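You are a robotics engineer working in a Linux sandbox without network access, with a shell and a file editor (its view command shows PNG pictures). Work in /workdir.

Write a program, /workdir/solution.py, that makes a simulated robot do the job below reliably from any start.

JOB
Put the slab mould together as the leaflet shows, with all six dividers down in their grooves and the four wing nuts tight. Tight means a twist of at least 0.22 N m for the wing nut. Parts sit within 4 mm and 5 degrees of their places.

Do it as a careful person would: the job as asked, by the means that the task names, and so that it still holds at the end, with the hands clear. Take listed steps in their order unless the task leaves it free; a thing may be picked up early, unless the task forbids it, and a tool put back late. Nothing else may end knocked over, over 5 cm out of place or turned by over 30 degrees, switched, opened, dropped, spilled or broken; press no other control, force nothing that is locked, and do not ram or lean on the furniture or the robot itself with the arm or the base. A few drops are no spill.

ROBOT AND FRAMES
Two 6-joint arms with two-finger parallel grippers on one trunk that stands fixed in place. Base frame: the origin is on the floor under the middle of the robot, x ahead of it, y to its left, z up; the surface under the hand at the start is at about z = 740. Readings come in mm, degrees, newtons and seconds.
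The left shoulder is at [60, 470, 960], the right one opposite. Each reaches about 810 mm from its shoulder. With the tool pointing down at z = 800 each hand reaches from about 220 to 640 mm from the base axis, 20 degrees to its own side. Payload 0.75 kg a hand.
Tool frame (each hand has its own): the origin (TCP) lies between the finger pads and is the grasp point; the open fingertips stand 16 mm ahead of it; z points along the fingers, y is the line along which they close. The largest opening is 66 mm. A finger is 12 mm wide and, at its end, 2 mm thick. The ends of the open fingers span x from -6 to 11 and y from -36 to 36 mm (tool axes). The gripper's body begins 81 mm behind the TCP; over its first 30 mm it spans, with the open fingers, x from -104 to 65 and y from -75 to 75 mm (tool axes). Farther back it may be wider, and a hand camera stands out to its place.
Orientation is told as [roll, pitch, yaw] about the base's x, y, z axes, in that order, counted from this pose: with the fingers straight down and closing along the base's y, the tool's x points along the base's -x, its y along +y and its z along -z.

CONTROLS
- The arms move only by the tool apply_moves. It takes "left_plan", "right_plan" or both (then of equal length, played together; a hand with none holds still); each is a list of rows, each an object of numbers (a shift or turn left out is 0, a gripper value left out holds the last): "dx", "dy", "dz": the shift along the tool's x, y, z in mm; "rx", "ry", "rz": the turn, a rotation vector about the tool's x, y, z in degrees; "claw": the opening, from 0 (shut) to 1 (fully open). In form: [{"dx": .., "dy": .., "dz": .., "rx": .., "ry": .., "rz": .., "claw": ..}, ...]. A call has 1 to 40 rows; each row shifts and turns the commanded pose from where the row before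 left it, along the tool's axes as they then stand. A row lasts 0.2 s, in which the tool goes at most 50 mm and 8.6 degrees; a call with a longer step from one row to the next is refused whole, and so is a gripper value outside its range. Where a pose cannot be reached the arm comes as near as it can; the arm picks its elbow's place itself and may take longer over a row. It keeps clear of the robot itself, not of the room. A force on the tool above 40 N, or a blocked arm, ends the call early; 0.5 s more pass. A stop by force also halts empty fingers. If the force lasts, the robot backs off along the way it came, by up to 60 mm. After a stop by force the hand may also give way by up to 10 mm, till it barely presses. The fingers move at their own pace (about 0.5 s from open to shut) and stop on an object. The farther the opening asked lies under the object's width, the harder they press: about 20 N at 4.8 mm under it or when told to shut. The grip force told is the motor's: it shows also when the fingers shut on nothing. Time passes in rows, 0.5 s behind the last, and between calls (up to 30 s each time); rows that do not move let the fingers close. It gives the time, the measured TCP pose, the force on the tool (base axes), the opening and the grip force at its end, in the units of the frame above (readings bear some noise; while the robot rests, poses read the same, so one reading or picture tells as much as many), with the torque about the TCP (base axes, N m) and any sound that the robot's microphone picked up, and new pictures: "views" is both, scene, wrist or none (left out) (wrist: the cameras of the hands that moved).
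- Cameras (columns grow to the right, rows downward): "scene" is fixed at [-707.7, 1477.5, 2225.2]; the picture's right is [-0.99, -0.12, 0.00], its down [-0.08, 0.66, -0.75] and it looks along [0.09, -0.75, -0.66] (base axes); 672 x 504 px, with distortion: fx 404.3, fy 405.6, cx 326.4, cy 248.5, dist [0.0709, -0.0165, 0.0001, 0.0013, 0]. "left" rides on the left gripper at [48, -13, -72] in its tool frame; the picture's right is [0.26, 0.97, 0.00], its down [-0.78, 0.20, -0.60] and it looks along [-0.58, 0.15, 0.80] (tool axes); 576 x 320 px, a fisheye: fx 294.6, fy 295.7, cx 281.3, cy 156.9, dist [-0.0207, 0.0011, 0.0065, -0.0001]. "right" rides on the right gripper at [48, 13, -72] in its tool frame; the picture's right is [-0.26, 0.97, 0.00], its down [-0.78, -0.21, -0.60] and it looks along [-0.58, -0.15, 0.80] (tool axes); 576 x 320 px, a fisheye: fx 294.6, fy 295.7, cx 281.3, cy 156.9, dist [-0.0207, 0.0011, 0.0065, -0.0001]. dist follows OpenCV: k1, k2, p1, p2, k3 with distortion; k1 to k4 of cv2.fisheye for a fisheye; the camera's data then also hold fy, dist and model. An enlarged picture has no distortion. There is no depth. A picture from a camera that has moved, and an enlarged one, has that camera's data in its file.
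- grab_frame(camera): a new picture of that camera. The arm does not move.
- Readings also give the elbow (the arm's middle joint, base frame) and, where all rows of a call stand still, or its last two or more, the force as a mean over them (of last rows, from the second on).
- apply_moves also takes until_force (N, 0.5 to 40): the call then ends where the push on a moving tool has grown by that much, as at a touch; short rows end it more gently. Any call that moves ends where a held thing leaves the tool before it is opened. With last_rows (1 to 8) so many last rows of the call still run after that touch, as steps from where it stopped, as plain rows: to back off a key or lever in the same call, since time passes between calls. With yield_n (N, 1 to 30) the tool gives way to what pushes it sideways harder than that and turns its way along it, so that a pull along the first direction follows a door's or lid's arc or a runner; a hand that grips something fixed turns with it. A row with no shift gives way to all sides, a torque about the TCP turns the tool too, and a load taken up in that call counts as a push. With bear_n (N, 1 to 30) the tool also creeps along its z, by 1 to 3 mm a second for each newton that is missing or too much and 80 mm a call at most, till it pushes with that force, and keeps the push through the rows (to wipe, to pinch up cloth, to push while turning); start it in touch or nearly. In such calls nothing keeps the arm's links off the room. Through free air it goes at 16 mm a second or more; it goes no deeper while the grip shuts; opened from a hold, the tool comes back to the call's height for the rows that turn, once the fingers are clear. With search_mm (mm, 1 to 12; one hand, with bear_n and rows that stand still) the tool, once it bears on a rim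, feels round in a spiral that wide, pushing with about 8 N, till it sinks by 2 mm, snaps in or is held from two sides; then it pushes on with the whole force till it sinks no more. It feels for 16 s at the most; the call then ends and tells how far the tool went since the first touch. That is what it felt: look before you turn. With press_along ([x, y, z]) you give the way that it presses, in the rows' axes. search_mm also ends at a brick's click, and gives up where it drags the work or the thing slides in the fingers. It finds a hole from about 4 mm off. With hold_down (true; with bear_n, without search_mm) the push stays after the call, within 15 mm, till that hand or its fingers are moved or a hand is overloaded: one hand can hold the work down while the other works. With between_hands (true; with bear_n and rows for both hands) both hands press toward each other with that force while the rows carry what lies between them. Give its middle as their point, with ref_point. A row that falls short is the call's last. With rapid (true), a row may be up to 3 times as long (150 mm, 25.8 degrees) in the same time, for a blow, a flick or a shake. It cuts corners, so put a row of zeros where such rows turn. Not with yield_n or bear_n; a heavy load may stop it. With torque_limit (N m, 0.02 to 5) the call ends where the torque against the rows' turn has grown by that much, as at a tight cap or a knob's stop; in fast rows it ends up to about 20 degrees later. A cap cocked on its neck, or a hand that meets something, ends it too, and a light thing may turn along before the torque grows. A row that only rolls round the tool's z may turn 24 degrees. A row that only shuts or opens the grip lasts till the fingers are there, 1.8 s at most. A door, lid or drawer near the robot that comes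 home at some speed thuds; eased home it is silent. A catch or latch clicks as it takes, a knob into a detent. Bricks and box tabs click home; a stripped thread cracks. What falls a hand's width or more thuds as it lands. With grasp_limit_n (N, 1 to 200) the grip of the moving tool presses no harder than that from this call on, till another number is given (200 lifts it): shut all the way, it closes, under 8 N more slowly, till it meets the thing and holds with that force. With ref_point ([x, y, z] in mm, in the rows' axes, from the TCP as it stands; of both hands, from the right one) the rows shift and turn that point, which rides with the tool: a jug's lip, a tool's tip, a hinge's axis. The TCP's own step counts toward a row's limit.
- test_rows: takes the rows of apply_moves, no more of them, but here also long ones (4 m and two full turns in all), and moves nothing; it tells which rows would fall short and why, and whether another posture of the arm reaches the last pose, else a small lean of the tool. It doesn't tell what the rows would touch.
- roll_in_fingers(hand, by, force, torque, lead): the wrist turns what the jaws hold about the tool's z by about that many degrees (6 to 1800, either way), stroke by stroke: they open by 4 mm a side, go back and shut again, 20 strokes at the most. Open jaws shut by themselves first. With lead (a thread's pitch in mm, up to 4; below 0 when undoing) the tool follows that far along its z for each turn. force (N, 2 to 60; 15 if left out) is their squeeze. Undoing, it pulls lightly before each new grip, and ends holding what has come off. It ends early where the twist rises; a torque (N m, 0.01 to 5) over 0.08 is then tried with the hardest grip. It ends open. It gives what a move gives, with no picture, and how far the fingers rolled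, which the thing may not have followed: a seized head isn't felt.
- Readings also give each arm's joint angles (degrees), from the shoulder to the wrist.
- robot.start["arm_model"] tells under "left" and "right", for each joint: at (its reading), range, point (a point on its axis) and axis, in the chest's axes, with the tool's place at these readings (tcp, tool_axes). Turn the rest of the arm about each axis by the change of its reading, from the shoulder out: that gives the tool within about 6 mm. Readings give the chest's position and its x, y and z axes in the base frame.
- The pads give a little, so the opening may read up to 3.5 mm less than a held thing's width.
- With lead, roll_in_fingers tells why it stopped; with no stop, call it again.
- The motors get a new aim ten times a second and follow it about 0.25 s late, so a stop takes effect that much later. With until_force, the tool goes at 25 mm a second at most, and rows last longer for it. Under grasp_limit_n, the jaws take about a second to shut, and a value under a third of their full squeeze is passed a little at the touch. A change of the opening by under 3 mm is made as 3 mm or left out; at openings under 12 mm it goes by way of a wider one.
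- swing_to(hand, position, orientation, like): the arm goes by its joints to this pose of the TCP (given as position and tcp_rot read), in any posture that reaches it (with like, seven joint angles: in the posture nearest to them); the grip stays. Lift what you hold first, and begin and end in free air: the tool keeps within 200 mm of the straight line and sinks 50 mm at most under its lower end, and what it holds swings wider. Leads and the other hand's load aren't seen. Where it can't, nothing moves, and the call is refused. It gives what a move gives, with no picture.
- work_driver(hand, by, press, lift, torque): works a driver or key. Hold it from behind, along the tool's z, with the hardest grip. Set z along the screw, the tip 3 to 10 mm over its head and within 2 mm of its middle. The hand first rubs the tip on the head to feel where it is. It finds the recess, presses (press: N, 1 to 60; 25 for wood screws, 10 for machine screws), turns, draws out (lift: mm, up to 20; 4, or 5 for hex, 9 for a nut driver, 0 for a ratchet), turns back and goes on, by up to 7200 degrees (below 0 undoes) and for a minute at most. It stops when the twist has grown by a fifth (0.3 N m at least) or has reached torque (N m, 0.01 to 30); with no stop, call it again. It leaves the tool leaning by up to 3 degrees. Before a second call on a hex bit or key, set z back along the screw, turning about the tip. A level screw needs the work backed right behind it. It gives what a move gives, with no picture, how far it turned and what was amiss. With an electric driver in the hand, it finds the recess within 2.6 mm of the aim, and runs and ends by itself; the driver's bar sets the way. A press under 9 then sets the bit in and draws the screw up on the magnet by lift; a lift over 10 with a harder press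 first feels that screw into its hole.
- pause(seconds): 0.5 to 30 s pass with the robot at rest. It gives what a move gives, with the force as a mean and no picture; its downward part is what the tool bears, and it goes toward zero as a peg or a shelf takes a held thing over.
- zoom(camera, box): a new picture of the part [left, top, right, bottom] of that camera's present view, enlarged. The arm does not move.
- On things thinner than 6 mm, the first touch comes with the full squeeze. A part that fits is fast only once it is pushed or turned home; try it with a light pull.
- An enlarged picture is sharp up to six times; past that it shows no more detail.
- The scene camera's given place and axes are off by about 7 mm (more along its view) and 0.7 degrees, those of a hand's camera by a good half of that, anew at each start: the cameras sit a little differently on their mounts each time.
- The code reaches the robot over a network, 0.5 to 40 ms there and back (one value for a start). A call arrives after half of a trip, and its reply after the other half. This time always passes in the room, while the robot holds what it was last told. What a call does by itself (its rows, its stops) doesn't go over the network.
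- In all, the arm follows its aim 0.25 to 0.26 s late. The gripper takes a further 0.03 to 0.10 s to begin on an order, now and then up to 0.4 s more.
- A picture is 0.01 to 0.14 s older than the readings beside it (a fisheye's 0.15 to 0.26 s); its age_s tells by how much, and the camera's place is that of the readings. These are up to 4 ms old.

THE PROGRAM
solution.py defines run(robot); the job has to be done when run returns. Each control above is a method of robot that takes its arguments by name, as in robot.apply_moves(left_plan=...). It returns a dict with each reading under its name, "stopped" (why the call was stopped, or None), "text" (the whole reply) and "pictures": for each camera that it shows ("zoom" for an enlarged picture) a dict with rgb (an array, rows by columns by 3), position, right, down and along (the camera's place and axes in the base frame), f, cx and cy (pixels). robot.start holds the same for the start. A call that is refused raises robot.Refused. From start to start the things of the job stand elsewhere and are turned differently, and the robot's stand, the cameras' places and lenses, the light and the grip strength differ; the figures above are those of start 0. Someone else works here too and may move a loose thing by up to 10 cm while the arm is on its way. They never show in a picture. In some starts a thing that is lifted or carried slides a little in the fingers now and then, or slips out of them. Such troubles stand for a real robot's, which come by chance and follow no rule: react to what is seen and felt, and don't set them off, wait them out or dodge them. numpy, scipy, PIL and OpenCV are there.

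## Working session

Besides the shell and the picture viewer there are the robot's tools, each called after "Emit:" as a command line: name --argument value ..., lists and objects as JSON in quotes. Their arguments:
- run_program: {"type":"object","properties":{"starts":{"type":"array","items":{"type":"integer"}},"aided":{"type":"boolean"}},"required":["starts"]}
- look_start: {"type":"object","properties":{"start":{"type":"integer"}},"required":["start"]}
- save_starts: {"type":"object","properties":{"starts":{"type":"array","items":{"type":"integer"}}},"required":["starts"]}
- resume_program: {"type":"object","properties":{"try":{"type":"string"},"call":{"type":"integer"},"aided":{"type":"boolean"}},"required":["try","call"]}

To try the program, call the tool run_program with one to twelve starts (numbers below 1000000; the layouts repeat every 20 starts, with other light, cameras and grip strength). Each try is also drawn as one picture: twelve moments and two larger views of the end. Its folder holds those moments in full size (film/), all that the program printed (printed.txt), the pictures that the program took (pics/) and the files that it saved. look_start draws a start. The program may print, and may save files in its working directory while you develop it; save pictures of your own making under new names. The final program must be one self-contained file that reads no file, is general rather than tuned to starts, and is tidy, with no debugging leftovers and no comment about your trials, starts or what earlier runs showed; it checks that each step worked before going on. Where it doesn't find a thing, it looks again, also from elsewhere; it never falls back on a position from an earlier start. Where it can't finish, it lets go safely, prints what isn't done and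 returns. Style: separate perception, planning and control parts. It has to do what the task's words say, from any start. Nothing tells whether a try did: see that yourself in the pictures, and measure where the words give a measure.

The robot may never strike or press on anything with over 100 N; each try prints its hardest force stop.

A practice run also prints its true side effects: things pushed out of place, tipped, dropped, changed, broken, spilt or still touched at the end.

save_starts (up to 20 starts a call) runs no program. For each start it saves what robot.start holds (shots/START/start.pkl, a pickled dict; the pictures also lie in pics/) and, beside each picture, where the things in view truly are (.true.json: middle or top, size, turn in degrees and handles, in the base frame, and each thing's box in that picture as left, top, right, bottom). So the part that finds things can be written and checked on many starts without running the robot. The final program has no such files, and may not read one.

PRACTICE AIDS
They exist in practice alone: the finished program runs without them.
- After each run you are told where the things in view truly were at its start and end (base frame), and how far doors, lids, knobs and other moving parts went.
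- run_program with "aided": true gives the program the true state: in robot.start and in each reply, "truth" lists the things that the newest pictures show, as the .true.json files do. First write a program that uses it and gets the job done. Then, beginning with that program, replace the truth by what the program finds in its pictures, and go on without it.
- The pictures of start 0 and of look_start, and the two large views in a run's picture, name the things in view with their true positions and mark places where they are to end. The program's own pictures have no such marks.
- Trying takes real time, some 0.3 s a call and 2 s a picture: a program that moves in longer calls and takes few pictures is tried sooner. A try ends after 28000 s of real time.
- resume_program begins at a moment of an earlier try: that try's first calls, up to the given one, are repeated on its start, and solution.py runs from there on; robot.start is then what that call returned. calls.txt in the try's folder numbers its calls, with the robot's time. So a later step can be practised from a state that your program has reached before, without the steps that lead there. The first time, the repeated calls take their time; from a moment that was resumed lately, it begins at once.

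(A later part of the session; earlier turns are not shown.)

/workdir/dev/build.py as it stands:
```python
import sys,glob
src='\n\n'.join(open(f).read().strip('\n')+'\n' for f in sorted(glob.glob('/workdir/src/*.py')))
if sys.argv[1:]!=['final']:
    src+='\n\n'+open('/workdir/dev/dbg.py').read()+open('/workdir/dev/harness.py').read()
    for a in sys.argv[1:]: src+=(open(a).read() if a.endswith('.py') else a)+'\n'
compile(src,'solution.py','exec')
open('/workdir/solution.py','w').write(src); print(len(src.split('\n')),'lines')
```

```bash
cd /workdir; cat src/q_plates.py src/r_nuts.py
```

```text
# ----------------------------------------------------------------------------
# Control: taking, passing and seating walls and dividers
# ----------------------------------------------------------------------------

def loosen_held(belief, name, spread):
    """Allow for a held plate having moved about the pads; spread is given as for a grip on its faces."""
    grip = inv(belief.bodies[name].local)
    order = range(6) if pinched(grip) == FACES else (0, 2, 1, 3, 5, 4)
    belief.loosen(name, np.take(spread, order), apply(grip, PAD))


def let_slip(belief, name, amount):
    """Allow for a held plate having slid and pivoted between the pads."""
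    loosen_held(belief, name, (amount, 0.03, amount, 0.08, amount, 0.05))


def watch_held(hands, name, slip, *views):
    """Measure a held plate, allowing for a longer slide if it does not show after a short one."""
    for amount in (slip, 9.0):
        let_slip(hands.belief, name, amount)
        count, share = showing(hands.see(*views), [name])
        if share > 0.5 or count < 15:
            return


def clasp(hands, hand, name):
    """Shut the fingers on a plate. They set its plane; its place within that plane is as believed."""
    belief, body = hands.belief, hands.belief.bodies[name]
    opening, gap = belief.gap[hand], hands.grip(hand, 0)
    local = inv(belief.pose(hand)) @ belief.pose(name)
    axis = pinched(inv(local))
    if abs(gap + 0.8 - (body.mesh.high - body.mesh.low)[axis]) > 2.0:
        hands.grip(hand, opening)
        hands.go(hand, raised(belief.pose(hand), LINE_UP), speed=15)
        raise Trouble(f"the {hand} hand did not get hold of the {name}")
    pad, normal = apply(inv(local), PAD), local[:3, axis] * np.sign(local[1, axis])
    pad[axis] = body.mesh.centre[axis]
    local = to_pose(np.r_[0, 0, 0, unit(np.cross(normal, (0, 1, 0))) * angle_between(normal, (0, 1, 0))]) @ local
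    belief.put(name, body.kind, hand, shift(*PAD - apply(local, pad)) @ local, np.zeros(6))
    loosen_held(belief, name, (1.0, 0.25, 1.0, 0.4, 0.8, 0.3))


def inspect_plate(hands, name):
    """Measure a fallen plate from several sides, and tell which way round it lies. True if it shows."""
    belief, body = hands.belief, hands.belief.bodies[name]
    hand, votes, shares = hands.nearer(middle_of(belief, name)), np.array([6.0, 0, 0, 0]), []
    for swerve in (-65, 0, 65):
        belief.loosen(name, (1.5, 1, 1, 2, 0.5, 0.5), PLATE_MIDDLE)
        hands.see(hands.view_of(hand, middle_of(belief, name), 330, swerve, SLANT))
        view, sights = hands.close_up(hand, middle_of(belief, name), LENGTH[body.kind] / 2 + 15), []
        for flip in FLIPS:
            twin = belief.copy()
            twin.bodies[name].local = twin.bodies[name].local @ flip
            sights.append(showing(Fit(twin, [view], [name]), [name]))
        votes += [count * (share - 0.5) for count, share in sights]
        shares.append(max(share for _, share in sights))
    T = inv(belief.pose("base")) @ belief.pose(name) @ FLIPS[votes.argmax()]
    belief.put(name, body.kind, "base", T, (1.5, 1, 1, 2, 0.5, 0.5))
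    belief.attach(name, None)
    return np.median(shares) > 0.5


def take_plate(hands, hand, grip, name):
    belief, kind = hands.belief, hands.belief.bodies[name].kind
    hands.travel({hand: raised(belief.pose(name) @ grip, HOVER)}, {hand: opening_for(kind, grip)})
    count, share = showing(hands.look(hand), [name])
    if count > 25 and share < 0.25:
        belief.forget(name)
        raise Moved(name)
    belief.failed_grips.append(belief.pose(name) @ grip)
    hands.approach(hand, belief.pose(name) @ grip, rise=LINE_UP)
    hands.look(hand)
    hands.settle(hand, belief.pose(name) @ grip, 1.5, upright=1.5 if pinched(grip) == FACES else 0.8)
    try:
        clasp(hands, hand, name)
    except Trouble:
        belief.forget(name)
        raise
    belief.failed_grips.pop()
    hands.withdraw(hand, 32, speed=10)
    watch_held(hands, name, 1.0, hands.view(hand))


def pass_plate(hands, name, grip, meeting):
    """Hand a plate over in the air to the other hand."""
    belief, kind = hands.belief, hands.belief.bodies[name].kind
    giver = belief.carrier(name)
    taker, opening = OTHER[giver], opening_for(kind, inv(belief.bodies[name].local))
    outward = shift(y=150 * np.sign(belief.arms[taker].shoulder[1]))
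    hands.travel({giver: meeting @ inv(belief.bodies[name].local)})
    hands.travel({taker: outward @ raised(belief.pose(name) @ grip, HOVER + 15)}, {taker: OPENING[kind] + 8}, wary=False)
    watch_held(hands, name, 2.0, hands.view(taker), hands.view(giver))
    hands.go(taker, raised(belief.pose(name) @ grip, HOVER), speed=20)
    watch_held(hands, name, 0.3, hands.view(taker), hands.view(giver))
    hands.approach(taker, belief.pose(name) @ grip, rise=LINE_UP)
    hands.look(taker)
    hands.settle(taker, belief.pose(name) @ grip, 1.2)
    clasp(hands, taker, name)
    hands.grip(giver, opening + 8, 3)
    away = belief.pose(giver) @ shift(z=-HOVER)
    hands.go(giver, away, inv(outward) @ shift(z=30) @ away, speed=20)
    let_slip(belief, name, 1.0)


def leave_plate(hands, name, place):
    """Put a held plate down outside its seat."""
    belief = hands.belief
    hand = belief.carrier(name)

    def target(rise):
        return shift(z=rise) @ place @ inv(belief.bodies[name].local)

    hands.travel({hand: target(30)})
    watch_held(hands, name, 1.0, hands.view(hand))
    hands.settle(hand, target(20), 0.8)
    hands.go(hand, target(-1), speed=5, touching=True)
    belief.forget(name)
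    hands.grip(hand, belief.gap[hand] + 14)
    hands.withdraw(hand, 60, speed=10)


class Seating:
    """Lowers a held plate into its seat, while the other hand's camera watches."""

    def __init__(self, hands, name, seat):
        self.hands, self.belief, self.name, self.seat = hands, hands.belief, name, seat
        self.hand, self.kind = self.belief.carrier(name), self.belief.bodies[name].kind
        self.entry = entry_height(self.kind)
        self.corners = np.array([(x * (LENGTH[self.kind] / 2 - 3), 0, 0) for x in (-1, 1)])

    def at(self, rise, sides=(0, 0), along=0.0):
        """The hand's pose with the plate this high above its seat and its two ends this far to the side."""
        yaw = (sides[1] - sides[0]) / LENGTH[self.kind] / RAD
        return self.seat() @ planar(along, np.mean(sides), rise, yaw) @ inv(self.belief.bodies[self.name].local)

    def ends(self):
        """Where the plate's two lower corners are, counted from their seats."""
        return apply(inv(self.seat()) @ self.belief.pose(self.name), self.corners) - self.corners

    def views(self):
        middle = apply(self.belief.pose(self.name), (0, 0, 15))
        return self.hands.view(self.hand), self.hands.close_up(OTHER[self.hand], middle, LENGTH[self.kind] / 2 + 25)

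    def check(self, slip, touched=True):
        if touched:
            nudge_mould(self.belief)
        watch_held(self.hands, self.name, slip, *self.views())
        return self.ends()

    def peck(self, attempt):
        """Come down onto the grooves or studs with a shiver, which grows with the attempts."""
        width = (0.0, 0.8, 1.4)[min(attempt, 2)] if self.kind == "side" else min(1.2 + 0.3 * attempt, 2.0)
        bias = np.array([(0, 0), (0, 0), (1, -1), (-1, 1), (1, 1), (-1, -1), (2, -2), (-2, 2)][attempt % 8]) * 1.2
        poses = []
        for k in range(20):
            sides = bias + width * (np.sin(k * np.pi / 2) + 0.6 * np.sin(k * np.pi / 3) * np.array([-1, 1])) * (k < 18)
            poses.append(self.at(self.entry + 3 - 0.55 * (k + 1), sides))
        self.hands.shiver(self.hand, poses)

    def sweep(self, ends):
        """With one end in, swing the other to and fro over its groove or stud."""
        free, rise = np.eye(2)[ends[:, 2].argmax()], ends[:, 2].mean()
        swings = [1, 2, 3, 4, 3, 2, 1, 0, -1, -2, -3, -4, -5, -4, -3, -2, -1, 0, 1, 2, 3, 4, 5, 3, 1, 0]
        pitch = self.seat() @ shift(z=rise) @ rot_y(np.arctan(-np.diff(ends[:, 2])[0] / LENGTH[self.kind]) / RAD)
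        level = inv(self.at(rise)) @ pitch @ inv(self.belief.bodies[self.name].local)
        self.hands.shiver(self.hand, [self.at(rise - 3 - 0.15 * k, swing * free) @ level for k, swing in enumerate(swings)])

    def enter(self, attempt):
        """Try once to get both ends in."""
        hands, hand = self.hands, self.hand
        hands.go(hand, self.at(self.entry + 6), speed=10)
        self.check(0.7, touched=False)
        hands.settle(hand, self.at(self.entry + 5), 1.0, 3, 2.0)
        self.peck(attempt)
        ends = self.check(2.0)
        for _ in range(2):
            if ends[:, 2].min() < self.entry - 4 < ends[:, 2].max() + 1 and np.abs(ends[ends[:, 2].argmin(), 1]) < 2.5:
                self.sweep(ends)
                ends = self.check(2.0)
        return ends[:, 2].max() < self.entry - 3 and np.abs(ends[:, 1]).max() < 3

    def lower(self):
        """Push the plate home in strokes, levelling it anew wherever it sticks."""
        hands, hand, height, stuck = self.hands, self.hand, self.ends()[:, 2].mean(), 0
        while stuck < 3:
            height = max(height - 14, -3) if height > 17 else -3
            free = hands.go(hand, self.at(height), speed=5, touching=True, rest=2) and hands.lag(hand)[2] < 6
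            if height < 0 or not free:
                ends = self.check(1.5)
                if ends[:, 2].max() < 4.5:
                    return True
                height, stuck = ends[:, 2].mean(), stuck + 1
                hands.go(hand, self.at(height + 3), speed=5, touching=True, rest=0)
        return False

    def insert(self):
        self.hands.attend(OTHER[self.hand], apply(self.seat(), (0, 0, self.entry)))
        self.hands.travel({self.hand: self.at(self.entry + ENTRY_HOVER)})
        self.check(2.5, touched=False)
        for attempt in range(8):
            if self.enter(attempt) and self.lower():
                return
            self.hands.withdraw(self.hand, self.entry + 8 - self.ends()[:, 2].min(), speed=8)
        raise Trouble(f"the {self.name} does not go in")

    def release(self):
        """Let go, rise, and see that the plate stands in its seat."""
        hands, belief, hand, name = self.hands, self.belief, self.hand, self.name
        hands.go(hand, belief.pose(hand), touching=True, rest=0)
        hands.grip(hand, THICKNESS[self.kind] + 10, 3)
        local = inv(belief.pose("base")) @ self.seat()
        belief.put(name, self.kind, "base", local, (0.8, 0.5, 1.5, 0.6, 0.8, 0.2))
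        hands.go(hand, pulled_in(belief.arms[hand], shift(z=60) @ belief.pose(hand)), speed=15)
        hands.grip(hand, MAX_GAP, 2)
        nudge_mould(belief)
        count, share = showing(hands.see(*self.views()), [name])
        ends = self.ends()
        if share < 0.3 or ends[:, 2].max() > 3.2:
            raise Trouble(f"the {name} is not down in its seat")
        rest = planar(*ends[:, :2].mean(0).clip(-1.5, 1.5), 0, np.diff(ends[:, 1])[0].clip(-1.5, 1.5) / LENGTH[self.kind] / RAD)
        belief.put(name, self.kind, "base", local @ rest, (0.5, 0.3, 0.2, 0.5, 0.1, 0.15))


def nudge_mould(belief, amount=1.0):
    """Allow for the base and the parts on it having been jogged."""
    belief.loosen("base", amount * np.array((0.4, 0.4, 0, 0, 0, 0.12)))
    for name in belief.children("base"):
        if belief.bodies[name].kind != "nut":
            belief.loosen(name, min(amount, 2.5) * np.array((0.2, 0.15, 0, 0.15, 0, 0.05)))
# ----------------------------------------------------------------------------
# Control: taking, righting and screwing down nuts
# ----------------------------------------------------------------------------

STUD_RISE = STUD_TOP - MOULD_TOP
TWIST_SEATED, TWIST_TIGHT = 0.16, 0.48
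SWING_OPENING, LOWEST_GRIP = 62.0, 21.5


def spot_nut(hands, hand, name, spot):
    """Search for a nut around a point, and enter it in the belief. True if there is one."""
    belief = hands.belief
    if name in belief.bodies:
        belief.forget(name)
    fit = find_nut(belief, hands.close_up(hand, spot, 45), spot, name)
    if fit is not None:
        fit.commit()
        belief.adopt(fit.belief)
    return fit is not None


def sight_nut(hands, hand, name, spread, least=0.5):
    """Measure a nut that may have moved a little. True if it shows."""
    belief = hands.belief
    belief.loosen(name, spread, NUT_MIDDLE)
    fit = Fit(belief, [hands.close_up(hand, middle_of(belief, name), 38)])
    if showing(fit, [name])[1] > least:
        fit.commit()
        return True
    return False


def inspect_nut(hands, name):
    """Look closely at a fallen nut from two sides, as one view leaves its height and roll in doubt."""
    belief = hands.belief
    hand = hands.nearer(middle_of(belief, name))
    for swerve, spread in ((-55, (2.5, 2.5, 2.5, 5, 5, 8)), (55, np.full(6, 0.2))):
        point = middle_of(belief, name)
        hands.see(hands.view_of(hand, point, 215, swerve, SLANT))
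        if not sight_nut(hands, hand, name, spread) and not spot_nut(hands, hand, name, point):
            raise Moved(name)


def take_nut(hands, hand, name, hold, grip):
    belief = hands.belief
    opening, least, most, middle = NUT_HOLDS[hold]
    spread = np.array((0.8, 0.8, 0.1, 0, 0, 2) if hold == "hub" else (0.6, 0.6, 0.6, 1.5, 1.5, 3))
    hands.travel({hand: raised(belief.pose(name) @ grip, 45)}, {hand: opening})
    hands.look(hand)
    if not sight_nut(hands, hand, name, spread):
        spot_nut(hands, hand, name, middle_of(belief, name))
        raise Moved(name)
    belief.failed_grips.append(belief.pose(name) @ grip)
    hands.approach(hand, belief.pose(name) @ grip, 1.0)
    sight_nut(hands, hand, name, spread / 2, 0.4)
    hands.settle(hand, belief.pose(name) @ grip, 1.0, upright=0.9)
    if not least < hands.grip(hand, 0) < most:
        belief.forget(name)
        if belief.gap[hand] > 1.5:
            hands.go(hand, shift(z=1) @ belief.pose(hand), claw=opening, rest=4)
        raise Trouble(f"the {hand} hand did not get hold of the {name}")
    belief.failed_grips.pop()
    local = inv(belief.pose(hand)) @ belief.pose(name)
    local = shift(y=-apply(local, middle)[1]) @ local
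    belief.put(name, "nut", hand, local @ rot_z(180 * (local[0, 0] > 0)), np.zeros(6))
    hands.withdraw(hand, 30, speed=10)
    check_held_nut(hands, hand, name, (0.7, 0.3, 0.4, 1.5, 1.5, 3) if hold == "hub" else (1.2, 1.2, 1.5, 4, 4, 5))


def check_held_nut(hands, hand, name, spread):
    if not (sight_nut(hands, hand, name, spread) or sight_nut(hands, hand, name, (2, 2, 2, 10, 10, 10))):
        raise Trouble(f"the {name} has slipped in the {hand} hand")


def set_nut_down(hands, hand, name, place):
    """Put a held nut down in the pose that place() gives, and see how it has come to rest."""
    belief = hands.belief

    def target(rise):
        return shift(z=rise) @ place() @ inv(belief.bodies[name].local)

    hands.travel({hand: target(30)})
    hands.look(hand)
    check_held_nut(hands, hand, name, (0.5, 0.5, 0.4, 2, 2, 2))
    hands.go(hand, target(4), speed=12)
    hands.settle(hand, target(3), 1.0)
    hands.go(hand, target(-1.2), speed=4, touching=True)
    spot = middle_of(belief, name)
    belief.forget(name)
    hands.grip(hand, max(belief.gap[hand] + 14, 36))
    hands.withdraw(hand, 45, speed=10)
    if not spot_nut(hands, hand, name, spot):
        raise Trouble(f"the {name} did not stay where it was put")


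def roll_rows(angle, step):
    count = int(abs(angle) / step) + 1
    return [{"rz": float(angle / count)}] * count


class Screwing:
    """Sets a nut on a stud and runs it down. Turns are headings counted from straight ahead of the shoulder."""

    FIRST_TURN, LAST_TURN = 155.0, -85.0

    def __init__(self, hands, hand, name, stud):
        self.hands, self.belief, self.hand, self.name, self.stud = hands, hands.belief, hand, name, stud
        self.ahead = bearing(self.belief.arms[hand].shoulder, self.foot())

    def foot(self):
        """Where the stud comes out of the wall."""
        return apply(self.belief.pose("base"), (*self.stud, MOULD_TOP))

    def turn(self):
        return wrap(yaw_of(self.belief.pose(self.hand) @ TOOL_DOWN) - self.ahead)

    def offset(self):
        """Where the nut is, counted from its place on the wall."""
        return self.belief.pose(self.name)[:3, 3] - self.foot()

    def at(self, height, turn, aside=(0, 0)):
        """The hand's pose with the nut that it holds this high over the wall."""
        local = self.belief.bodies[self.name].local
        return planar(*self.foot() + (*aside, height), self.ahead + turn + yaw_of(TOOL_DOWN @ local)) @ inv(local)

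    def check(self, slip):
        nudge_mould(self.belief)
        self.hands.look(self.hand)
        check_held_nut(self.hands, self.hand, self.name, np.multiply(slip, (1, 0.2, 0.7, 1, 3, 3)))

    def feel(self, width):
        """Rub the nut lightly on the stud's end, steering by the readings, till it sinks."""
        aside, height = np.zeros(2), STUD_RISE + 2.5
        for _ in range(6):
            poses = []
            for k in range(12):
                height = max(height - 0.5, STUD_RISE - 5)
                shiver = width * (k < 11) * np.array([np.sin(k * np.pi / 2), np.sin(k * np.pi / 2.7)])
                poses.append(self.at(height, self.FIRST_TURN, aside + shiver))
            self.hands.shiver(self.hand, poses)
            if self.offset()[2] < STUD_RISE - 2.5:
                self.hands.go(self.hand, self.at(STUD_RISE - 8, self.FIRST_TURN), speed=2, touching=True)
                return
            if self.offset()[2] < STUD_RISE + 1.5:
                aside = np.clip(aside - 0.8 * self.offset()[:2], -5, 5)

    def start(self):
        """Put the held nut on the stud and give it its first turn under a light push."""
        hands, hand = self.hands, self.hand
        hands.travel({hand: self.at(STUD_RISE + 20, self.FIRST_TURN)})
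        self.check(0.6)
        for attempt in range(5):
            hands.go(hand, self.at(STUD_RISE + 5, self.FIRST_TURN), speed=8)
            self.check(0.2)
            hands.settle(hand, self.at(STUD_RISE + 3, self.FIRST_TURN), 0.7, upright=1.2)
            self.feel(1.0 + 0.4 * attempt)
            self.check(0.8)
            if self.offset()[2] < STUD_RISE - 3 and norm(self.offset()[:2]) < 2.5:
                break
            hands.withdraw(hand, STUD_RISE + 8 - self.offset()[2], speed=6)
        else:
            raise Trouble(f"the {self.name} does not go onto its stud")
        height = self.offset()[2]
        turns = np.linspace(self.FIRST_TURN, self.LAST_TURN, 4)[1:]
        hands.go(hand, *(self.at(height - 2.5, turn) for turn in turns), touching=True)
        self.rest_on_stud(height - 0.5, 1.0)
        hands.go(hand, self.belief.pose(hand), touching=True, rest=0)

    def rest_on_stud(self, height, doubt):
        """Enter the nut as sitting on the stud, its wings across the fingers."""
        local = planar(*self.stud, MOULD_TOP + height, self.ahead + self.turn() - yaw_of(self.belief.pose("base")))
        self.belief.put(self.name, "nut", "base", local, (0.15, 0.15, doubt, 0.3, 0.3, 7))

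    def sight(self):
        """Measure the mould, and how the nut stands on its stud."""
        hands, belief, fits = self.hands, self.belief, []
        nudge_mould(belief, 5.0)
        hands.look(self.hand)
        belief.loosen(self.name, (0, 0, 0.5, 0, 0, 9))
        view = hands.close_up(self.hand, middle_of(belief, self.name), 38)
        for turn in (0, 20, -20, 45, -45, 70, -70, 90):
            twin = belief.copy()
            twin.bodies[self.name].local = twin.bodies[self.name].local @ rot_z(turn)
            fits.append(Fit(twin, [view]))
            if showing(fits[-1], [self.name])[1] > 0.65:
                break
        fit = max(fits, key=lambda fit: showing(fit, [self.name])[1])
        if showing(fit, [self.name])[1] < 0.4:
            raise Trouble(f"the {self.name} does not show on its stud")
        fit.commit()
        belief.adopt(fit.belief)

    def poised(self, turn):
        """The hand's pose for a grip on the hub, with the fingertips well clear of the wall."""
        rise = max(self.offset()[2] + HUB_GRIP_Z, LOWEST_GRIP)
        return tool_pose(self.foot() + rise * UP, self.ahead + turn)

    def wing_turn(self):
        """The turn, far back, at which the fingers stand beside the wings."""
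        return wrap(yaw_of(self.belief.pose(self.name)) - self.ahead - 50, 180) + 50

    def regrip(self, looking):
        """Open, line up over the stud, go back and shut on the hub again. True if it is held."""
        hands, hand = self.hands, self.hand
        hands.grip(hand, SWING_OPENING, 2)
        hands.rebase(hand)
        if looking or norm(hands.miss(hand, self.poised(self.turn()))[:2]) > 2.5:
            self.sight()
        hands.settle(hand, self.poised(self.turn()), 1.3, upright=1.3)
        hands.roll(hand, roll_rows(self.turn() - self.wing_turn(), 23) + [{"rz": 0.0}, {"claw": 0.0}])
        return -3.5 < self.belief.gap[hand] - 2 * HUB_RADIUS < 1.0

    def twist(self):
        return self.hands.reply[self.hand + "_wrist_torque"][2]

    def stroke(self):
        """Turn forward as far as the wrist goes. True if the nut resists."""
        angle = self.turn() - self.LAST_TURN
        free = self.hands.roll(self.hand, roll_rows(angle, 19), torque_limit=TWIST_SEATED)
        self.rest_on_stud(max(self.offset()[2] - angle / 360, 0), 0.6)
        return not free or self.twist() > 2 * TWIST_SEATED

    def tighten(self):
        """Turn on in small steps. True once the twist is surely enough."""
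        twists = [0.0]
        while len(twists) < 13 and min(twists[-2:]) < TWIST_TIGHT:
            self.hands.roll(self.hand, [{"rz": 4.0}] + [{"rz": 0.0}] * 3)
            twists.append(self.twist())
        self.rest_on_stud(self.offset()[2], 1.0)
        return min(twists[-2:]) >= TWIST_TIGHT and self.belief.gap[self.hand] > HUB_HEIGHT

    def run_down(self):
        """Turn the nut that sits on the stud till it is tight on the wall."""
        hands, hand, misses = self.hands, self.hand, 0
        if norm(hands.miss(hand, self.poised(0))[:3]) > 15:
            hands.travel({hand: shift(z=45) @ self.poised(0)}, {hand: SWING_OPENING})
            self.sight()
            hands.approach(hand, self.poised(0))
        for count in range(36):
            if not self.regrip(count % 4 == 0 or misses > 0):
                misses += 1
                if misses > 3:
                    raise Trouble(f"the {hand} hand does not get hold of the {self.name}")
                continue
            misses = 0
            if self.stroke() and self.tighten():
                break
        else:
            raise Trouble(f"the {self.name} does not get tight")
        hands.grip(hand, SWING_OPENING, 2)
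        hands.withdraw(hand, 30)
        self.sight()
        if self.offset()[2] > 2.5:
            raise Trouble(f"the {self.name} is tight above the wall")
```

```bash
cd /workdir; cat src/z_job.py dev/harness.py dev/dbg.py
```

```text
# ----------------------------------------------------------------------------
# The job
# ----------------------------------------------------------------------------

SEARCH_SPOTS = [(470, 430), (460, -200), (480, 130), (450, -30), (470, 290), (450, -400), (470, 600), (600, 130)]
HOLDERS = ("wall holder", "divider holder")
ATTEMPTS = 6
NUTS = [f"nut #{k}" for k in range(len(STUDS))]
NUT_SEATS = {f"wing nut {k + 1}": STUDS[index] for k, index in enumerate((0, 3, 1, 2))}


class Job:
    def __init__(self, robot):
        self.belief = Belief(robot.start)
        self.hands = Hands(robot, self.belief)
        self.filled, self.fastened, self.done = {}, {}, []
        self.vain_searches = 0

    def search(self, kind):
        """Find the base or a holder: where it was last, else all over the table."""
        belief, hands = self.belief, self.hands
        spots = SEARCH_SPOTS
        if kind in belief.bodies:
            spots = [belief.pose(kind)[:2, 3]] + sorted(spots, key=lambda spot: norm(belief.pose(kind)[:2, 3] - spot))
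            belief.forget(kind)
        others = [belief.pose(name)[:2, 3] for name in SLOTS if name in belief.visible()]
        for spot in spots:
            if any(norm(other - spot) < 120 for other in others):
                continue
            for _ in range(3):
                point = np.array([*spot, TABLE_Z])
                fit = find_board(belief, hands.view_of(hands.nearer(point), point, 470), kind)
                if fit is None:
                    break
                found = fit.belief.pose(kind)[:2, 3]
                if norm(found - spot) < 75:
                    fit.commit()
                    belief.adopt(fit.belief)
                    return
                spot = found
        raise Trouble(f"the {kind} can't be found")

    def survey(self):
        """Find the things and the table's edge, and learn the arms' errors by looking from many postures.

        Till the base has tied the two arms together, each heeds only its own holder: a divider is easily
        taken for its neighbour.
        """
        belief, hands, fronts = self.belief, self.hands, []
        hands.park(*HANDS)
        for kind in HOLDERS:
            if kind not in belief.visible():
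                self.search(kind)
        for hand in HANDS:
            holder = min(HOLDERS, key=lambda name: norm(belief.pose(name)[:3, 3] - belief.arms[hand].shoulder))
            point = belief.pose(holder)[:3, 3] - (50, 0, 0)
            for how in ((380,), (290, -75, (16, 8, 0, -8)), (290, 75, (-12, -4, 4, 12))):
                hands.see(hands.view_of(hand, point, *how), only=holder)
            hands.park(hand)
        if "base" not in belief.visible():
            self.search("base")
        base = belief.pose("base")[:3, 3]
        for hand, only in ((hands.nearer(base), "base"), (OTHER[hands.nearer(base)], "base"), *zip(HANDS, [None] * 2)):
            point = base - (60, 0, 0) if only else (300, 0.43 * belief.arms[hand].shoulder[1], TABLE_Z)
            view = hands.view_of(hand, point, 400)
            hands.see(view, only=only)
            fronts.append(table_front(belief, view))
            hands.park(hand)
        belief.front = np.median(fronts)
        belief.back = apply(belief.pose("base"), MESHES["base"].tris.reshape(-1, 3))[:, 0].max() + 15

    def place_base(self):
        """Bring the base to where the hands reach all four studs from straight above."""
        for stage in range(6):
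            path = plan_haul(self.belief, 6 + 3 * stage)
            if path is None:
                return
            path, grips = plan_stage(self.belief, path)
            if path is None:
                raise Trouble("no two studs of the base are within reach")
            haul(self.hands, path, grips)

    def search_plate(self, name):
        """Find a wall or a divider that has fallen or been moved."""
        belief, hands, kind, clues = self.belief, self.hands, self.belief.bodies[name].kind, []
        last = np.r_[middle_of(belief, name)[:2], TABLE_Z + 20]
        for offset in ((0, 0, 0), (-100, 0, 0), (0, 130, 0), (0, -130, 0)):
            for how in ((-65, SLANT), (65, SLANT), (0, STEEP)):
                view = hands.view_of(hands.nearer(last + offset), last + offset, 390, *how)
                hands.see(view)
                clues.append(Clues(belief, view, kind))
            fit = find_plate(belief, view, name, clues, standing_places(belief, kind))
            if fit is not None:
                fit.commit()
                belief.adopt(fit.belief)
                if inspect_plate(hands, name):
                    return
                belief.forget(name)
        raise Trouble(f"the {name} can't be found")

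    def spare_plates(self, kind):
        """The parts of a kind that are not in a seat yet; lost ones are searched for first."""
        names = [name for name, body in self.belief.bodies.items()
                 if body.kind == kind and name not in self.filled.values()]
        for name in names:
            if not self.belief.bodies[name].known:
                self.search_plate(name)
        return names

    def fetch_plate(self, names, seat):
        """Take one of these parts for a seat; one that has fallen goes first."""
        fallen = [name for name in names if self.belief.bodies[name].parent not in HOLDERS]
        plan = fallen and plan_fetch(self.belief, fallen, seat) or plan_fetch(self.belief, names, seat)
        if plan is None:
            raise Trouble(f"no hand can take the {names[0]}")
        take_plate(self.hands, *plan)

    def hand_over(self, name, seat):
        belief, kind = self.belief, self.belief.bodies[name].kind
        hold = (0, belief.carrier(name), inv(belief.bodies[name].local))
        *_, grip, meeting = plan_pass(belief, kind, [hold], seating_holds(belief, Room(belief), kind, seat))
        if grip is None:
            raise Trouble(f"the {name} can't be handed over")
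        pass_plate(self.hands, name, grip, meeting)

    def fill(self, seat):
        """Put a wall or a divider into its seat."""
        belief = self.belief

        def place():
            return seat_pose(belief, seat, self.filled)

        for _ in range(4):
            names = self.spare_plates(SEATS[seat][0])
            name = next((name for name in names if belief.carrier(name) or is_seated(belief, name, place())), None)
            if name is None:
                self.fetch_plate(names, place())
            elif belief.carrier(name) is None:
                belief.attach(name, "base")
                self.filled[seat] = name
                return
            elif (turn := seating_turn(belief, name, place())) is None:
                self.hand_over(name, place())
            else:
                seating = Seating(self.hands, name, lambda: place() @ turn)
                seating.insert()
                seating.release()
                self.filled[seat] = name
                return
        raise Trouble("no grip serves to seat the part")

    def loose_nuts(self):
        return [name for name in nuts_of(self.belief) if name not in self.fastened.values()]

    def search_nuts(self, wanted, places=None):
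        """Look over the wall holder, then further and further around it, till so many loose nuts are known."""
        belief, hands = self.belief, self.hands
        holder = belief.pose("wall holder")
        around = np.array([(x, y, TABLE_Z) for x in (300, 480) for y in range(-400, 701, 180)])
        lost = [middle_of(belief, name) for name in NUTS if name in belief.bodies and not belief.bodies[name].known]
        points = [*(np.r_[point[:2], TABLE_Z] for point in lost),
                  *apply(holder, [(-100, -45, 0), (40, -90, 0), (20, 90, 0)]),
                  *sorted(around, key=lambda point: norm(point - holder[:3, 3]))]
        for point, swerve in itertools.product(points[:places if self.vain_searches < 2 else 3], (0, 60)):
            if len(self.loose_nuts()) >= wanted:
                return
            hand = hands.nearer(point)
            view = hands.view_of(hand, point, 320, swerve)
            hands.see(view)
            for spot in nut_candidates(belief, view, point)[:6]:
                names = [name for name in NUTS if name not in belief.visible()]
                if names and not behind_known_nut(belief, view, spot):
                    spot_nut(hands, hand, names[0], spot)
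        self.vain_searches += places is None and len(self.loose_nuts()) < wanted

    def fallen_nuts(self):
        return [name for name in self.loose_nuts() if tilt_of(self.belief.pose(name)) > 45]

    def right_nut(self, name):
        """Stand a fallen nut up on a holder, or lay it there so that this can be done next. False if it can't be had."""
        belief, hands = self.belief, self.hands
        inspect_nut(hands, name)
        if name not in self.fallen_nuts():
            return True
        cost, hold, grip, hand = cheapest((*plan_nut_grip(belief, name, hand), hand) for hand in HANDS)
        if cost == np.inf:
            return False
        spots = free_spots(belief, hand, name)
        place = plan_release(belief, hand, name, hold, grip, spots)[1]
        take_nut(hands, hand, name, hold, grip)
        _, place = cheapest([plan_release(belief, hand, name, hold, inv(belief.bodies[name].local), spots),
                             (1e6, place @ grip @ belief.bodies[name].local)])
        set_nut_down(hands, hand, name, lambda: place)
        return True

    def gather_nuts(self):
        """Find the nuts, and take those that have rolled off the holder out of the base's way."""
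        self.search_nuts(len(NUTS), 3)
        for name in self.fallen_nuts():
            _, y, z = apply(inv(self.belief.pose("wall holder")), middle_of(self.belief, name))
            if z < HOLDER_FLOOR + 6 and y < -0.3 * WALL_HOLDER[1]:
                self.right_nut(name)

    def stand_nuts_up(self):
        self.search_nuts(len(NUTS))
        for _ in range(4):
            for name in self.fallen_nuts():
                self.right_nut(name)

    def fetch_nut(self, hand):
        """Get a nut into a hand by its hub, righting it and passing it on as needed."""
        belief, hands = self.belief, self.hands
        for _ in range(8):
            self.search_nuts(1)
            upright = [name for name in self.loose_nuts() if name not in self.fallen_nuts()]
            cost, taker, name, grip = cheapest(
                [(cost + 40 * (taker != hand), taker, name, grip) for name, taker in itertools.product(upright, HANDS)
                 for cost, _, grip in [plan_nut_grip(belief, name, taker)]] + [(np.inf, None, None, None)])
            if cost == np.inf:
                if not any(self.right_nut(name) for name in self.fallen_nuts()):
                    raise Trouble("no further nut can be found and reached")
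                continue
            take_nut(hands, taker, name, "hub", grip)
            if taker == hand:
                return
            stage = plan_staging(belief, name)
            if stage is None:
                raise Trouble("no place to pass a nut on")
            heading = bearing(belief.arms[taker].shoulder, stage[:3, 3])
            local = inv(belief.pose("base")) @ stage @ rot_z(180 * (abs(wrap(yaw_of(stage) - heading)) > 90))
            set_nut_down(hands, taker, name, lambda: belief.pose("base") @ local)
        raise Trouble("no nut could be made ready")

    def fasten(self, stud):
        """Screw a nut down on a stud."""
        hands, hand = self.hands, screwing_hand(self.belief, stud)
        if stud not in self.fastened:
            self.fetch_nut(hand)
            name = hands.load_of(hand)
            Screwing(hands, hand, name, stud).start()
            self.fastened[stud] = name
        Screwing(hands, hand, self.fastened[stud], stud).run_down()

    def lay_nuts_aside(self):
        """Put down a nut that a hand is left with."""
        belief = self.belief
        for hand in HANDS:
            name = self.hands.load_of(hand)
            if name in NUTS:
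                spot, grip = free_spots(belief, hand, name)[0][1], inv(belief.bodies[name].local)
                T = tool_pose((0, 0, 0), bearing(belief.arms[hand].shoulder, spot)) @ inv(grip)
                T = shift(*spot - (*T[:2, 3], apply(T, NUT_POINTS)[:, 2].min())) @ T
                set_nut_down(self.hands, hand, name, lambda: T)

    def recover(self, trouble):
        """After a step that failed: get the hands out, and find what has been moved."""
        for hand in HANDS:
            self.hands.retreat(hand)
        if isinstance(trouble, Moved) and trouble.name in SLOTS:
            self.search(trouble.name)
        self.lay_nuts_aside()

    def review(self):
        """Look at the mould from two sides at once, and strike off what is not in its place."""
        belief, hands = self.belief, self.hands
        hands.park(*HANDS)
        middle = apply(belief.pose("base"), (0, 0, MOULD_TOP))
        for hand in HANDS:
            nudge_mould(belief, 3.0)
            hands.attend(hand, middle)
        for name in self.filled.values():
            belief.loosen(name, (0.5, 0.5, 1.2, 0.5, 0.5, 0.2), PLATE_MIDDLE)
        hands.see(*(hands.close_up(hand, middle, 190) for hand in HANDS))
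        for seat, name in self.filled.items():
            if seat in self.done and not is_seated(belief, name, belief.pose("base") @ SEATS[seat][1], 4.0):
                self.done.remove(seat)

    def let_go(self):
        """Put down what the hands still hold, and take them away."""
        self.recover(None)
        for name in filter(None, map(self.hands.load_of, HANDS)):
            place = plan_rest(self.belief, name)
            if place is not None:
                leave_plate(self.hands, name, place)
        self.hands.park(*HANDS)

    def steps(self):
        """The steps (label, method, arguments) in the leaflet's order."""
        return ([("survey", self.survey, ()), ("gathering the nuts", self.gather_nuts, ()),
                 ("placing the base", self.place_base, ())]
                + [(seat, self.fill, (seat,)) for seat in SEATS] + [("standing the nuts up", self.stand_nuts_up, ())]
                + [(label, self.fasten, (stud,)) for label, stud in NUT_SEATS.items()] + [("review", self.review, ())])

    def attempt(self, label, step, arguments=()):
        """Do a step, recovering from troubles and trying again. True if it is done."""
        trouble = None
        for _ in range(ATTEMPTS):
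            try:
                if trouble is not None:
                    self.recover(trouble)
                step(*arguments)
                return True
            except Exception as new:
                trouble = new
                print(f"{label}: {trouble}")
        return False

    def work(self):
        for label, step, arguments in self.steps():
            if label in self.done:
                continue
            if self.attempt(label, step, arguments):
                self.done.append(label)
            elif label == "survey" or label in SEATS or not self.attempt("letting go", self.let_go):
                break
        self.attempt("letting go", self.let_go)
        missing = [label for label in (*SEATS, *NUT_SEATS) if label not in self.done]
        print("Not done: " + ", ".join(missing) if missing else "The mould is together and its nuts are tight.")


def run(robot):
    Job(robot).work()

# ---- DEV HARNESS ----
import pickle, time, traceback, os, builtins, sys, glob
np.set_printoptions(suppress=True,precision=2,linewidth=200)
TRACE=open('trace.txt','w')
def tr(*a): builtins.print(f'#{REC.n}',*a,file=TRACE,flush=True)
def print(*a): builtins.print(f'#{REC.n}',*a); tr('PRINT',*a)
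class Rec:
    def __init__(s,robot):
        s._r=robot; s.start=robot.start; s.Refused=robot.Refused; s.log=[('start',{},s.pack(robot.start))]; s.n=0; s.pics=0; s.truth=[]
    def pack(s,rep):
        rep=dict(rep); rep['pictures']={k:{**p,'rgb':cv2.imencode('.jpg',np.ascontiguousarray(p['rgb']),[1,97])[1]} for k,p in rep.get('pictures',{}).items()}
        return rep
    def __getattr__(s,name):
        def f(**kw):
            try: rep=getattr(s._r,name)(**kw)
            except s._r.Refused as e:
                tr('REFUSED',name,e); s.n+=1; s.log.append((name,kw,str(e))); raise
            s.n+=1; s.log.append((name,kw,s.pack(rep))); s.pics+=len(rep.get('pictures',{}))
            if rep.get('truth'): s.truth=rep['truth']
            ex=[x for x in rep['text'].split('\n') if not x.startswith(('left_','right_','time_s','chest','pictures','truth','stops so far')) and 'joints allow' not in x]
            if (ex or rep.get('stopped')) and name not in('zoom','grab_frame'): tr(f'!! {name}:',ex)
            return rep
        return f
    def save(s): pickle.dump(s.log,open('log.pkl','wb'))
def dump_belief(B):
    d=dict(vars(B)); d['bodies']={n:{k:v for k,v in vars(b).items() if k!='mesh'} for n,b in B.bodies.items()}; d['arms']={h:vars(a) for h,a in B.arms.items()}
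    return copy.deepcopy(d)
def load_belief(d):
    B=Belief.__new__(Belief); B.failed_grips=[]; vars(B).update(copy.deepcopy(d))
    def mk(c,v): o=c.__new__(c); vars(o).update(v); return o
    B.bodies={n:mk(Body,{**v,'mesh':MESHES.get(v['kind'])}) for n,v in B.bodies.items()}; B.arms={h:mk(Arm,v) for h,v in B.arms.items()}
    return B
def checkpoint(job,tag=''):
    H=dict(vars(job.hands)); [H.pop(k) for k in('robot','belief')]; H['lens']={h:vars(v) for h,v in H['lens'].items()}; H['reply']={k:v for k,v in H['reply'].items() if k!='pictures'}
    pickle.dump((dump_belief(job.belief),H,{k:(list(v) if k=='done' else v) for k,v in vars(job).items() if k not in('belief','hands')},REC.n),open(f'ck{REC.n}.pkl','wb')); tr('CHECKPOINT',tag,job.done[-1:], 't',job.hands.reply['time_s'])
def restore(path,robot):
    b,H,J,n=pickle.load(open(path,'rb')); job=Job.__new__(Job); job.vain_searches=0; vars(job).update(J); job.done=[{'the survey':'survey'}.get(x,x) for x in job.done]; job.belief=load_belief(b)
    job.hands=Hands.__new__(Hands); vars(job.hands).update(H,robot=robot,belief=job.belief)
    for h,v in H['lens'].items(): o=View.__new__(View); vars(o).update(v); job.hands.lens[h]=o
    if robot is not None: robot.n=n
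    return job
class Done(list):
    def append(s,x): list.append(s,x); JOB.done=list(s); checkpoint(JOB); JOB.done=s
_commit=Fit.commit
def _dbg_commit(self):
    _commit(self)
    if 'REC' in globals():
        tr('   fit',' '.join(f'{n}:{c}/{sh:.2f}' for n,(c,sh) in sorted(self.seen.items()) if c>9 and 'finger' not in n),f'z2 {self.surprise:.0f}')
        if globals().get('DRAW',True):
            for i,e in enumerate(self.edges):
                v=e.view; cv2.imwrite(f'o{REC.n:04d}_{i}.jpg',overlay(self.belief,v,1.5 if v.dist is not None else 1),[1,85])
Fit.commit=_dbg_commit
def traced(owner,name,after=None,before=None):
    g=globals(); f=g[name] if owner is None else getattr(owner,name)
    def w(*a,**k):
        if before: before(*a,**k)
        r=f(*a,**k)
        if after: after(r,*a,**k)
        return r
    if owner is None: g[name]=w
    else: setattr(owner,name,w)
def true_near(kind,p):
    c=[t for t in REC.truth if kind in t['name']]
    if not c: return ''
    t=min(c,key=lambda t:norm(np.array(t['centre'])-p)); return f"true-est {(np.array(t['centre'])-p).round(1)} yaw {t['yaw']} tilt {t['tilt']}"
def _chk(r,s,*a,**k):
    B=s.belief; G=inv(B.bodies[s.name].local)
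    tr('check ends',r.ravel().round(1),'lag',s.hands.lag(s.hand).round(1),'pad',apply(G,PAD).round(1),'lean',round(np.degrees(np.arcsin(G[0,2])),1),'gap',B.gap[s.hand],true_near(s.kind,apply(B.pose(s.name),(0,0,25))),round(yaw_of(B.pose(s.name)),1))
traced(Seating,'check',_chk)
traced(Seating,'peck',before=lambda s,a:tr('peck',a,s.ends().ravel().round(1)))
traced(Seating,'sweep',before=lambda s,e:tr('sweep'))
traced(Seating,'lower',lambda r,s:tr('lowered',r))
traced(Seating,'release',lambda r,s:tr('released',s.name,s.ends().ravel().round(1)))
def _grip(g): return f"{apply(g,PAD).round()} {'faces' if pinched(g)==FACES else 'EDGES'} {g[:3,2].round(2)}"
def _plate(B,n):
    T=B.pose(n); return f"{n} {middle_of(B,n).round(1)} yaw {yaw_of(T):.0f} pitch {-np.arcsin(T[2,0])/RAD:.0f} roll {np.arctan2(T[2,1],T[2,2])/RAD:.0f} tilt {tilt_of(T):.0f} {true_near(B.bodies[n].kind,middle_of(B,n))}"
traced(None,'take_plate',before=lambda H,h,g,n:tr('== carry',n,h,_grip(g),_plate(H.belief,n)))
traced(None,'pass_plate',before=lambda H,n,g,m:tr('pass',n,'held',_grip(inv(H.belief.bodies[n].local)),'to',_grip(g),m[:3,3].round()))
traced(None,'inspect_plate',lambda r,H,n:tr('inspected',r,_plate(H.belief,n)),lambda H,n:tr('found plate',_plate(H.belief,n)))
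traced(Job,'search_plate',before=lambda j,n:tr('search plate',_plate(j.belief,n)))
traced(None,'clasp',lambda r,H,h,n:tr('clasp',h,n,'gap',H.belief.gap[h]))
traced(None,'haul',lambda r,H,p,g:tr('hauled to',p[-1].round(),'at',H.belief.pose('base')[:2,3].round(),round(yaw_of(H.belief.pose('base')),1),g))
traced(Job,'search',lambda r,j,k:tr('found',k,j.belief.pose(k)[:2,3].round(),round(yaw_of(j.belief.pose(k)))))
traced(Job,'survey',lambda r,j:tr('front',j.belief.front,'back',j.belief.back,*[(k,j.belief.pose(k)[:2,3].round(1)) for k in SLOTS]))
def _nut(B,n):
    T=B.pose(n); return f"{n} {middle_of(B,n).round(1)} tilt {tilt_of(T):.0f} yaw {yaw_of(T):.0f} roll {np.arcsin(T[2,0])/RAD:.0f} {true_near('nut',middle_of(B,n))}"
traced(None,'spot_nut',lambda r,H,h,n,s:tr('spot',s.round(),_nut(H.belief,n) if r else None))
traced(None,'sight_nut',lambda r,H,h,n,s,*a:tr('sight',r,_nut(H.belief,n),'in tool',apply(inv(H.belief.pose(h)),middle_of(H.belief,n)).round(1),'gap',H.belief.gap[h]))
traced(None,'take_nut',before=lambda H,h,n,b,g:tr('== take',h,n,b,'askew',round(angle_between(-g[:3,2],UP)),'lean',round(tilt_of(H.belief.pose(n)@g@TOOL_DOWN))))
traced(None,'set_nut_down',before=lambda H,h,n,p:tr('set down',p()[:3,3].round(),'tilt',round(tilt_of(p())),'lean',round(tilt_of(p()@inv(H.belief.bodies[n].local)@TOOL_DOWN))))
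traced(Job,'right_nut',lambda r,j,n:tr('right_nut',r,n))
def _off(s): return (s.belief.pose(s.hand)[:3,3]-s.foot()).round(1)
traced(Screwing,'check',lambda r,s,x:tr('on stud',s.offset().round(1),'lag',s.hands.lag(s.hand).round(1)))
traced(Hands,'shiver',lambda r,H,h,p:tr('shiver lag',H.lag(h).round(1)) if VERBOSE else 0)
traced(Screwing,'sight',lambda r,s:tr('sight h',s.offset()[2].round(1),'turn',round(s.turn()),'off',_off(s),_nut(s.belief,s.name)))
traced(Screwing,'regrip',lambda r,s,l:tr('regrip',r,round(s.turn()),'gap',s.belief.gap[s.hand],_off(s)) if not r or VERBOSE else 0)
traced(Screwing,'stroke',lambda r,s:tr('stroke',r,s.twist(),round(s.turn()),'gap',s.belief.gap[s.hand],_off(s)) if r or VERBOSE else 0)
traced(Screwing,'tighten',lambda r,s:tr('tighten',r,s.twist(),round(s.turn()),'gap',s.belief.gap[s.hand],_off(s)))
traced(Screwing,'run_down',lambda r,s:tr('down',s.offset().round(1),_nut(s.belief,s.name)))
def _rec(j,t):
    if t is not None:
        if not isinstance(t,Trouble): print('BUG',''.join(traceback.format_exception(type(t),t,t.__traceback__))[-700:])
        checkpoint(j,'trouble')
traced(Job,'recover',before=_rec)
def _rev(r,j):
    B=j.belief
    for seat,n in j.filled.items():
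        c=np.array([(x*LENGTH[B.bodies[n].kind]/2,0,0) for x in(-1,1)]); tr('review',seat,(np.abs(apply(inv(B.pose('base')@SEATS[seat][1])@B.pose(n),c))-np.abs(c)).ravel().round(1))
traced(Job,'review',_rev)
traced(Hands,'settle',lambda r,H,h,*a,**k:tr('stayed',round(r,1),H.reply[h+'_ft_force']) if r else 0)
VERBOSE=False
def run(robot):
    global REC,JOB
    REC=Rec(robot); t0=time.time()
    try:
        JOB=restore(glob.glob('/workdir/runs/'+RESUME)[0],REC) if globals().get('RESUME') else Job(REC)
        JOB.done=Done(JOB.done)
        globals().get('experiment',Job.work)(JOB)
    except Exception: print(traceback.format_exc()[-900:])
    finally:
        REC.save(); builtins.print(os.getcwd()[-14:],'calls',REC.n,'pics',REC.pics,'real',round(time.time()-t0),'cpu',round(time.process_time()),'done',len(JOB.done))
np.set_printoptions(suppress=True,precision=2,linewidth=170)
def overlay(belief,view,scale=2,gamma=1.0,sought=None,spacing=3):
    meshes={n:belief.bodies[n].mesh for n in belief.visible()}
    frames={n:belief.frame(n) for n in [*meshes,view.camera]}
    e=Edges(view,frames,meshes,set(meshes if sought is None else sought),spacing)
    im=view.rgb[...,::-1].astype('f4')*min(6,max(1,130/view.level))
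    im=cv2.resize((255*(np.clip(im,0,255)/255)**gamma).astype('u1'),None,fx=scale,fy=scale,interpolation=cv2.INTER_CUBIC)
    if len(e.pixels):
        o,s=e.peaks(4,2); m=pull(o,s,np.zeros(len(o)),1.5*np.hypot(.8,e.blur))[2]
        for p,k in zip(e.pixels,m):
            x,y=np.round((p+.5)*scale-.5).astype(int); im[y:y+2-(scale<1.5),x:x+2-(scale<1.5)]=(0,200,0) if k>.25 else (0,0,255)
    return im
def truth_of(folder):
    import json
    th={}
    for f in glob.glob(folder+'/pics/*.true.json'):
        for t in json.load(open(f))['things']: th[(t['name'],tuple(t['centre']))]=t
    return list(th.values())
def seed_from_truth(b,things,spread=(1,1,0,0,0,.6)):
    get=lambda n:[t for t in things if t['name']==n]
    t=get('slab mould base')[0]; b.put('base','base',None,planar(*t['centre'][:2],TABLE_Z,t['yaw']),spread)
    s=sorted(get('mould side'),key=lambda t:t['centre'][1])[0]
    b.put('wall holder','wall holder',None,planar(*s['centre'][:2],TABLE_Z,s['yaw'])@shift(0,-20,0),spread)
    s=sorted(get('long divider'),key=lambda t:t['centre'][1])[0]
    b.put('divider holder','divider holder',None,planar(*s['centre'][:2],TABLE_Z,s['yaw'])@shift(0,-60,0),spread)
    for holder,slots in (('wall holder',WALL_SLOTS),('divider holder',DIVIDER_SLOTS)):
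        for i,(k,x,y) in enumerate(slots): b.put(f'{k} {i}',k,holder,shift(x,y,HOLDER_FLOOR),(.5,.5,0,.5,0,.2))
def ortho(belief,view,T,xs,ys,res):
    X,Y=np.meshgrid(np.arange(xs[0],xs[1],res),np.arange(ys[1],ys[0],-res))
    px=view.project(apply(inv(belief.pose(view.camera))@T,np.stack([X,Y,0*X],-1)))
    im=cv2.remap(view.rgb[...,::-1],px.astype('f4'),None,cv2.INTER_CUBIC)
    st=10 if res>.09 else 5
    for x in range(int(np.ceil(xs[0]/st))*st,int(xs[1]),st):
        u=int(round((x-xs[0])/res)); cv2.line(im,(u,0),(u,6),(0,0,255),1)
        if x%(2*st)==0: cv2.putText(im,str(x),(u-10,18),0,.35,(0,0,255),1)
    for y in range(int(np.ceil(ys[0]/st))*st,int(ys[1]),st):
        v=int(round((ys[1]-y)/res)); cv2.line(im,(0,v),(6,v),(0,0,255),1)
        if y%(2*st)==0: cv2.putText(im,str(y),(8,v+4),0,.35,(0,0,255),1)
    return im
```

```bash
cd /workdir; python3 dev/build.py && python3 -c "import os; os.chdir('/tmp'); import runpy; runpy.run_path('/workdir/solution.py')"; df -h /workdir | tail -1; du -sh runs
```

```text
3232 lines
/dev/vda        252G  7.3G   74G   9% /
5.7G	runs
```

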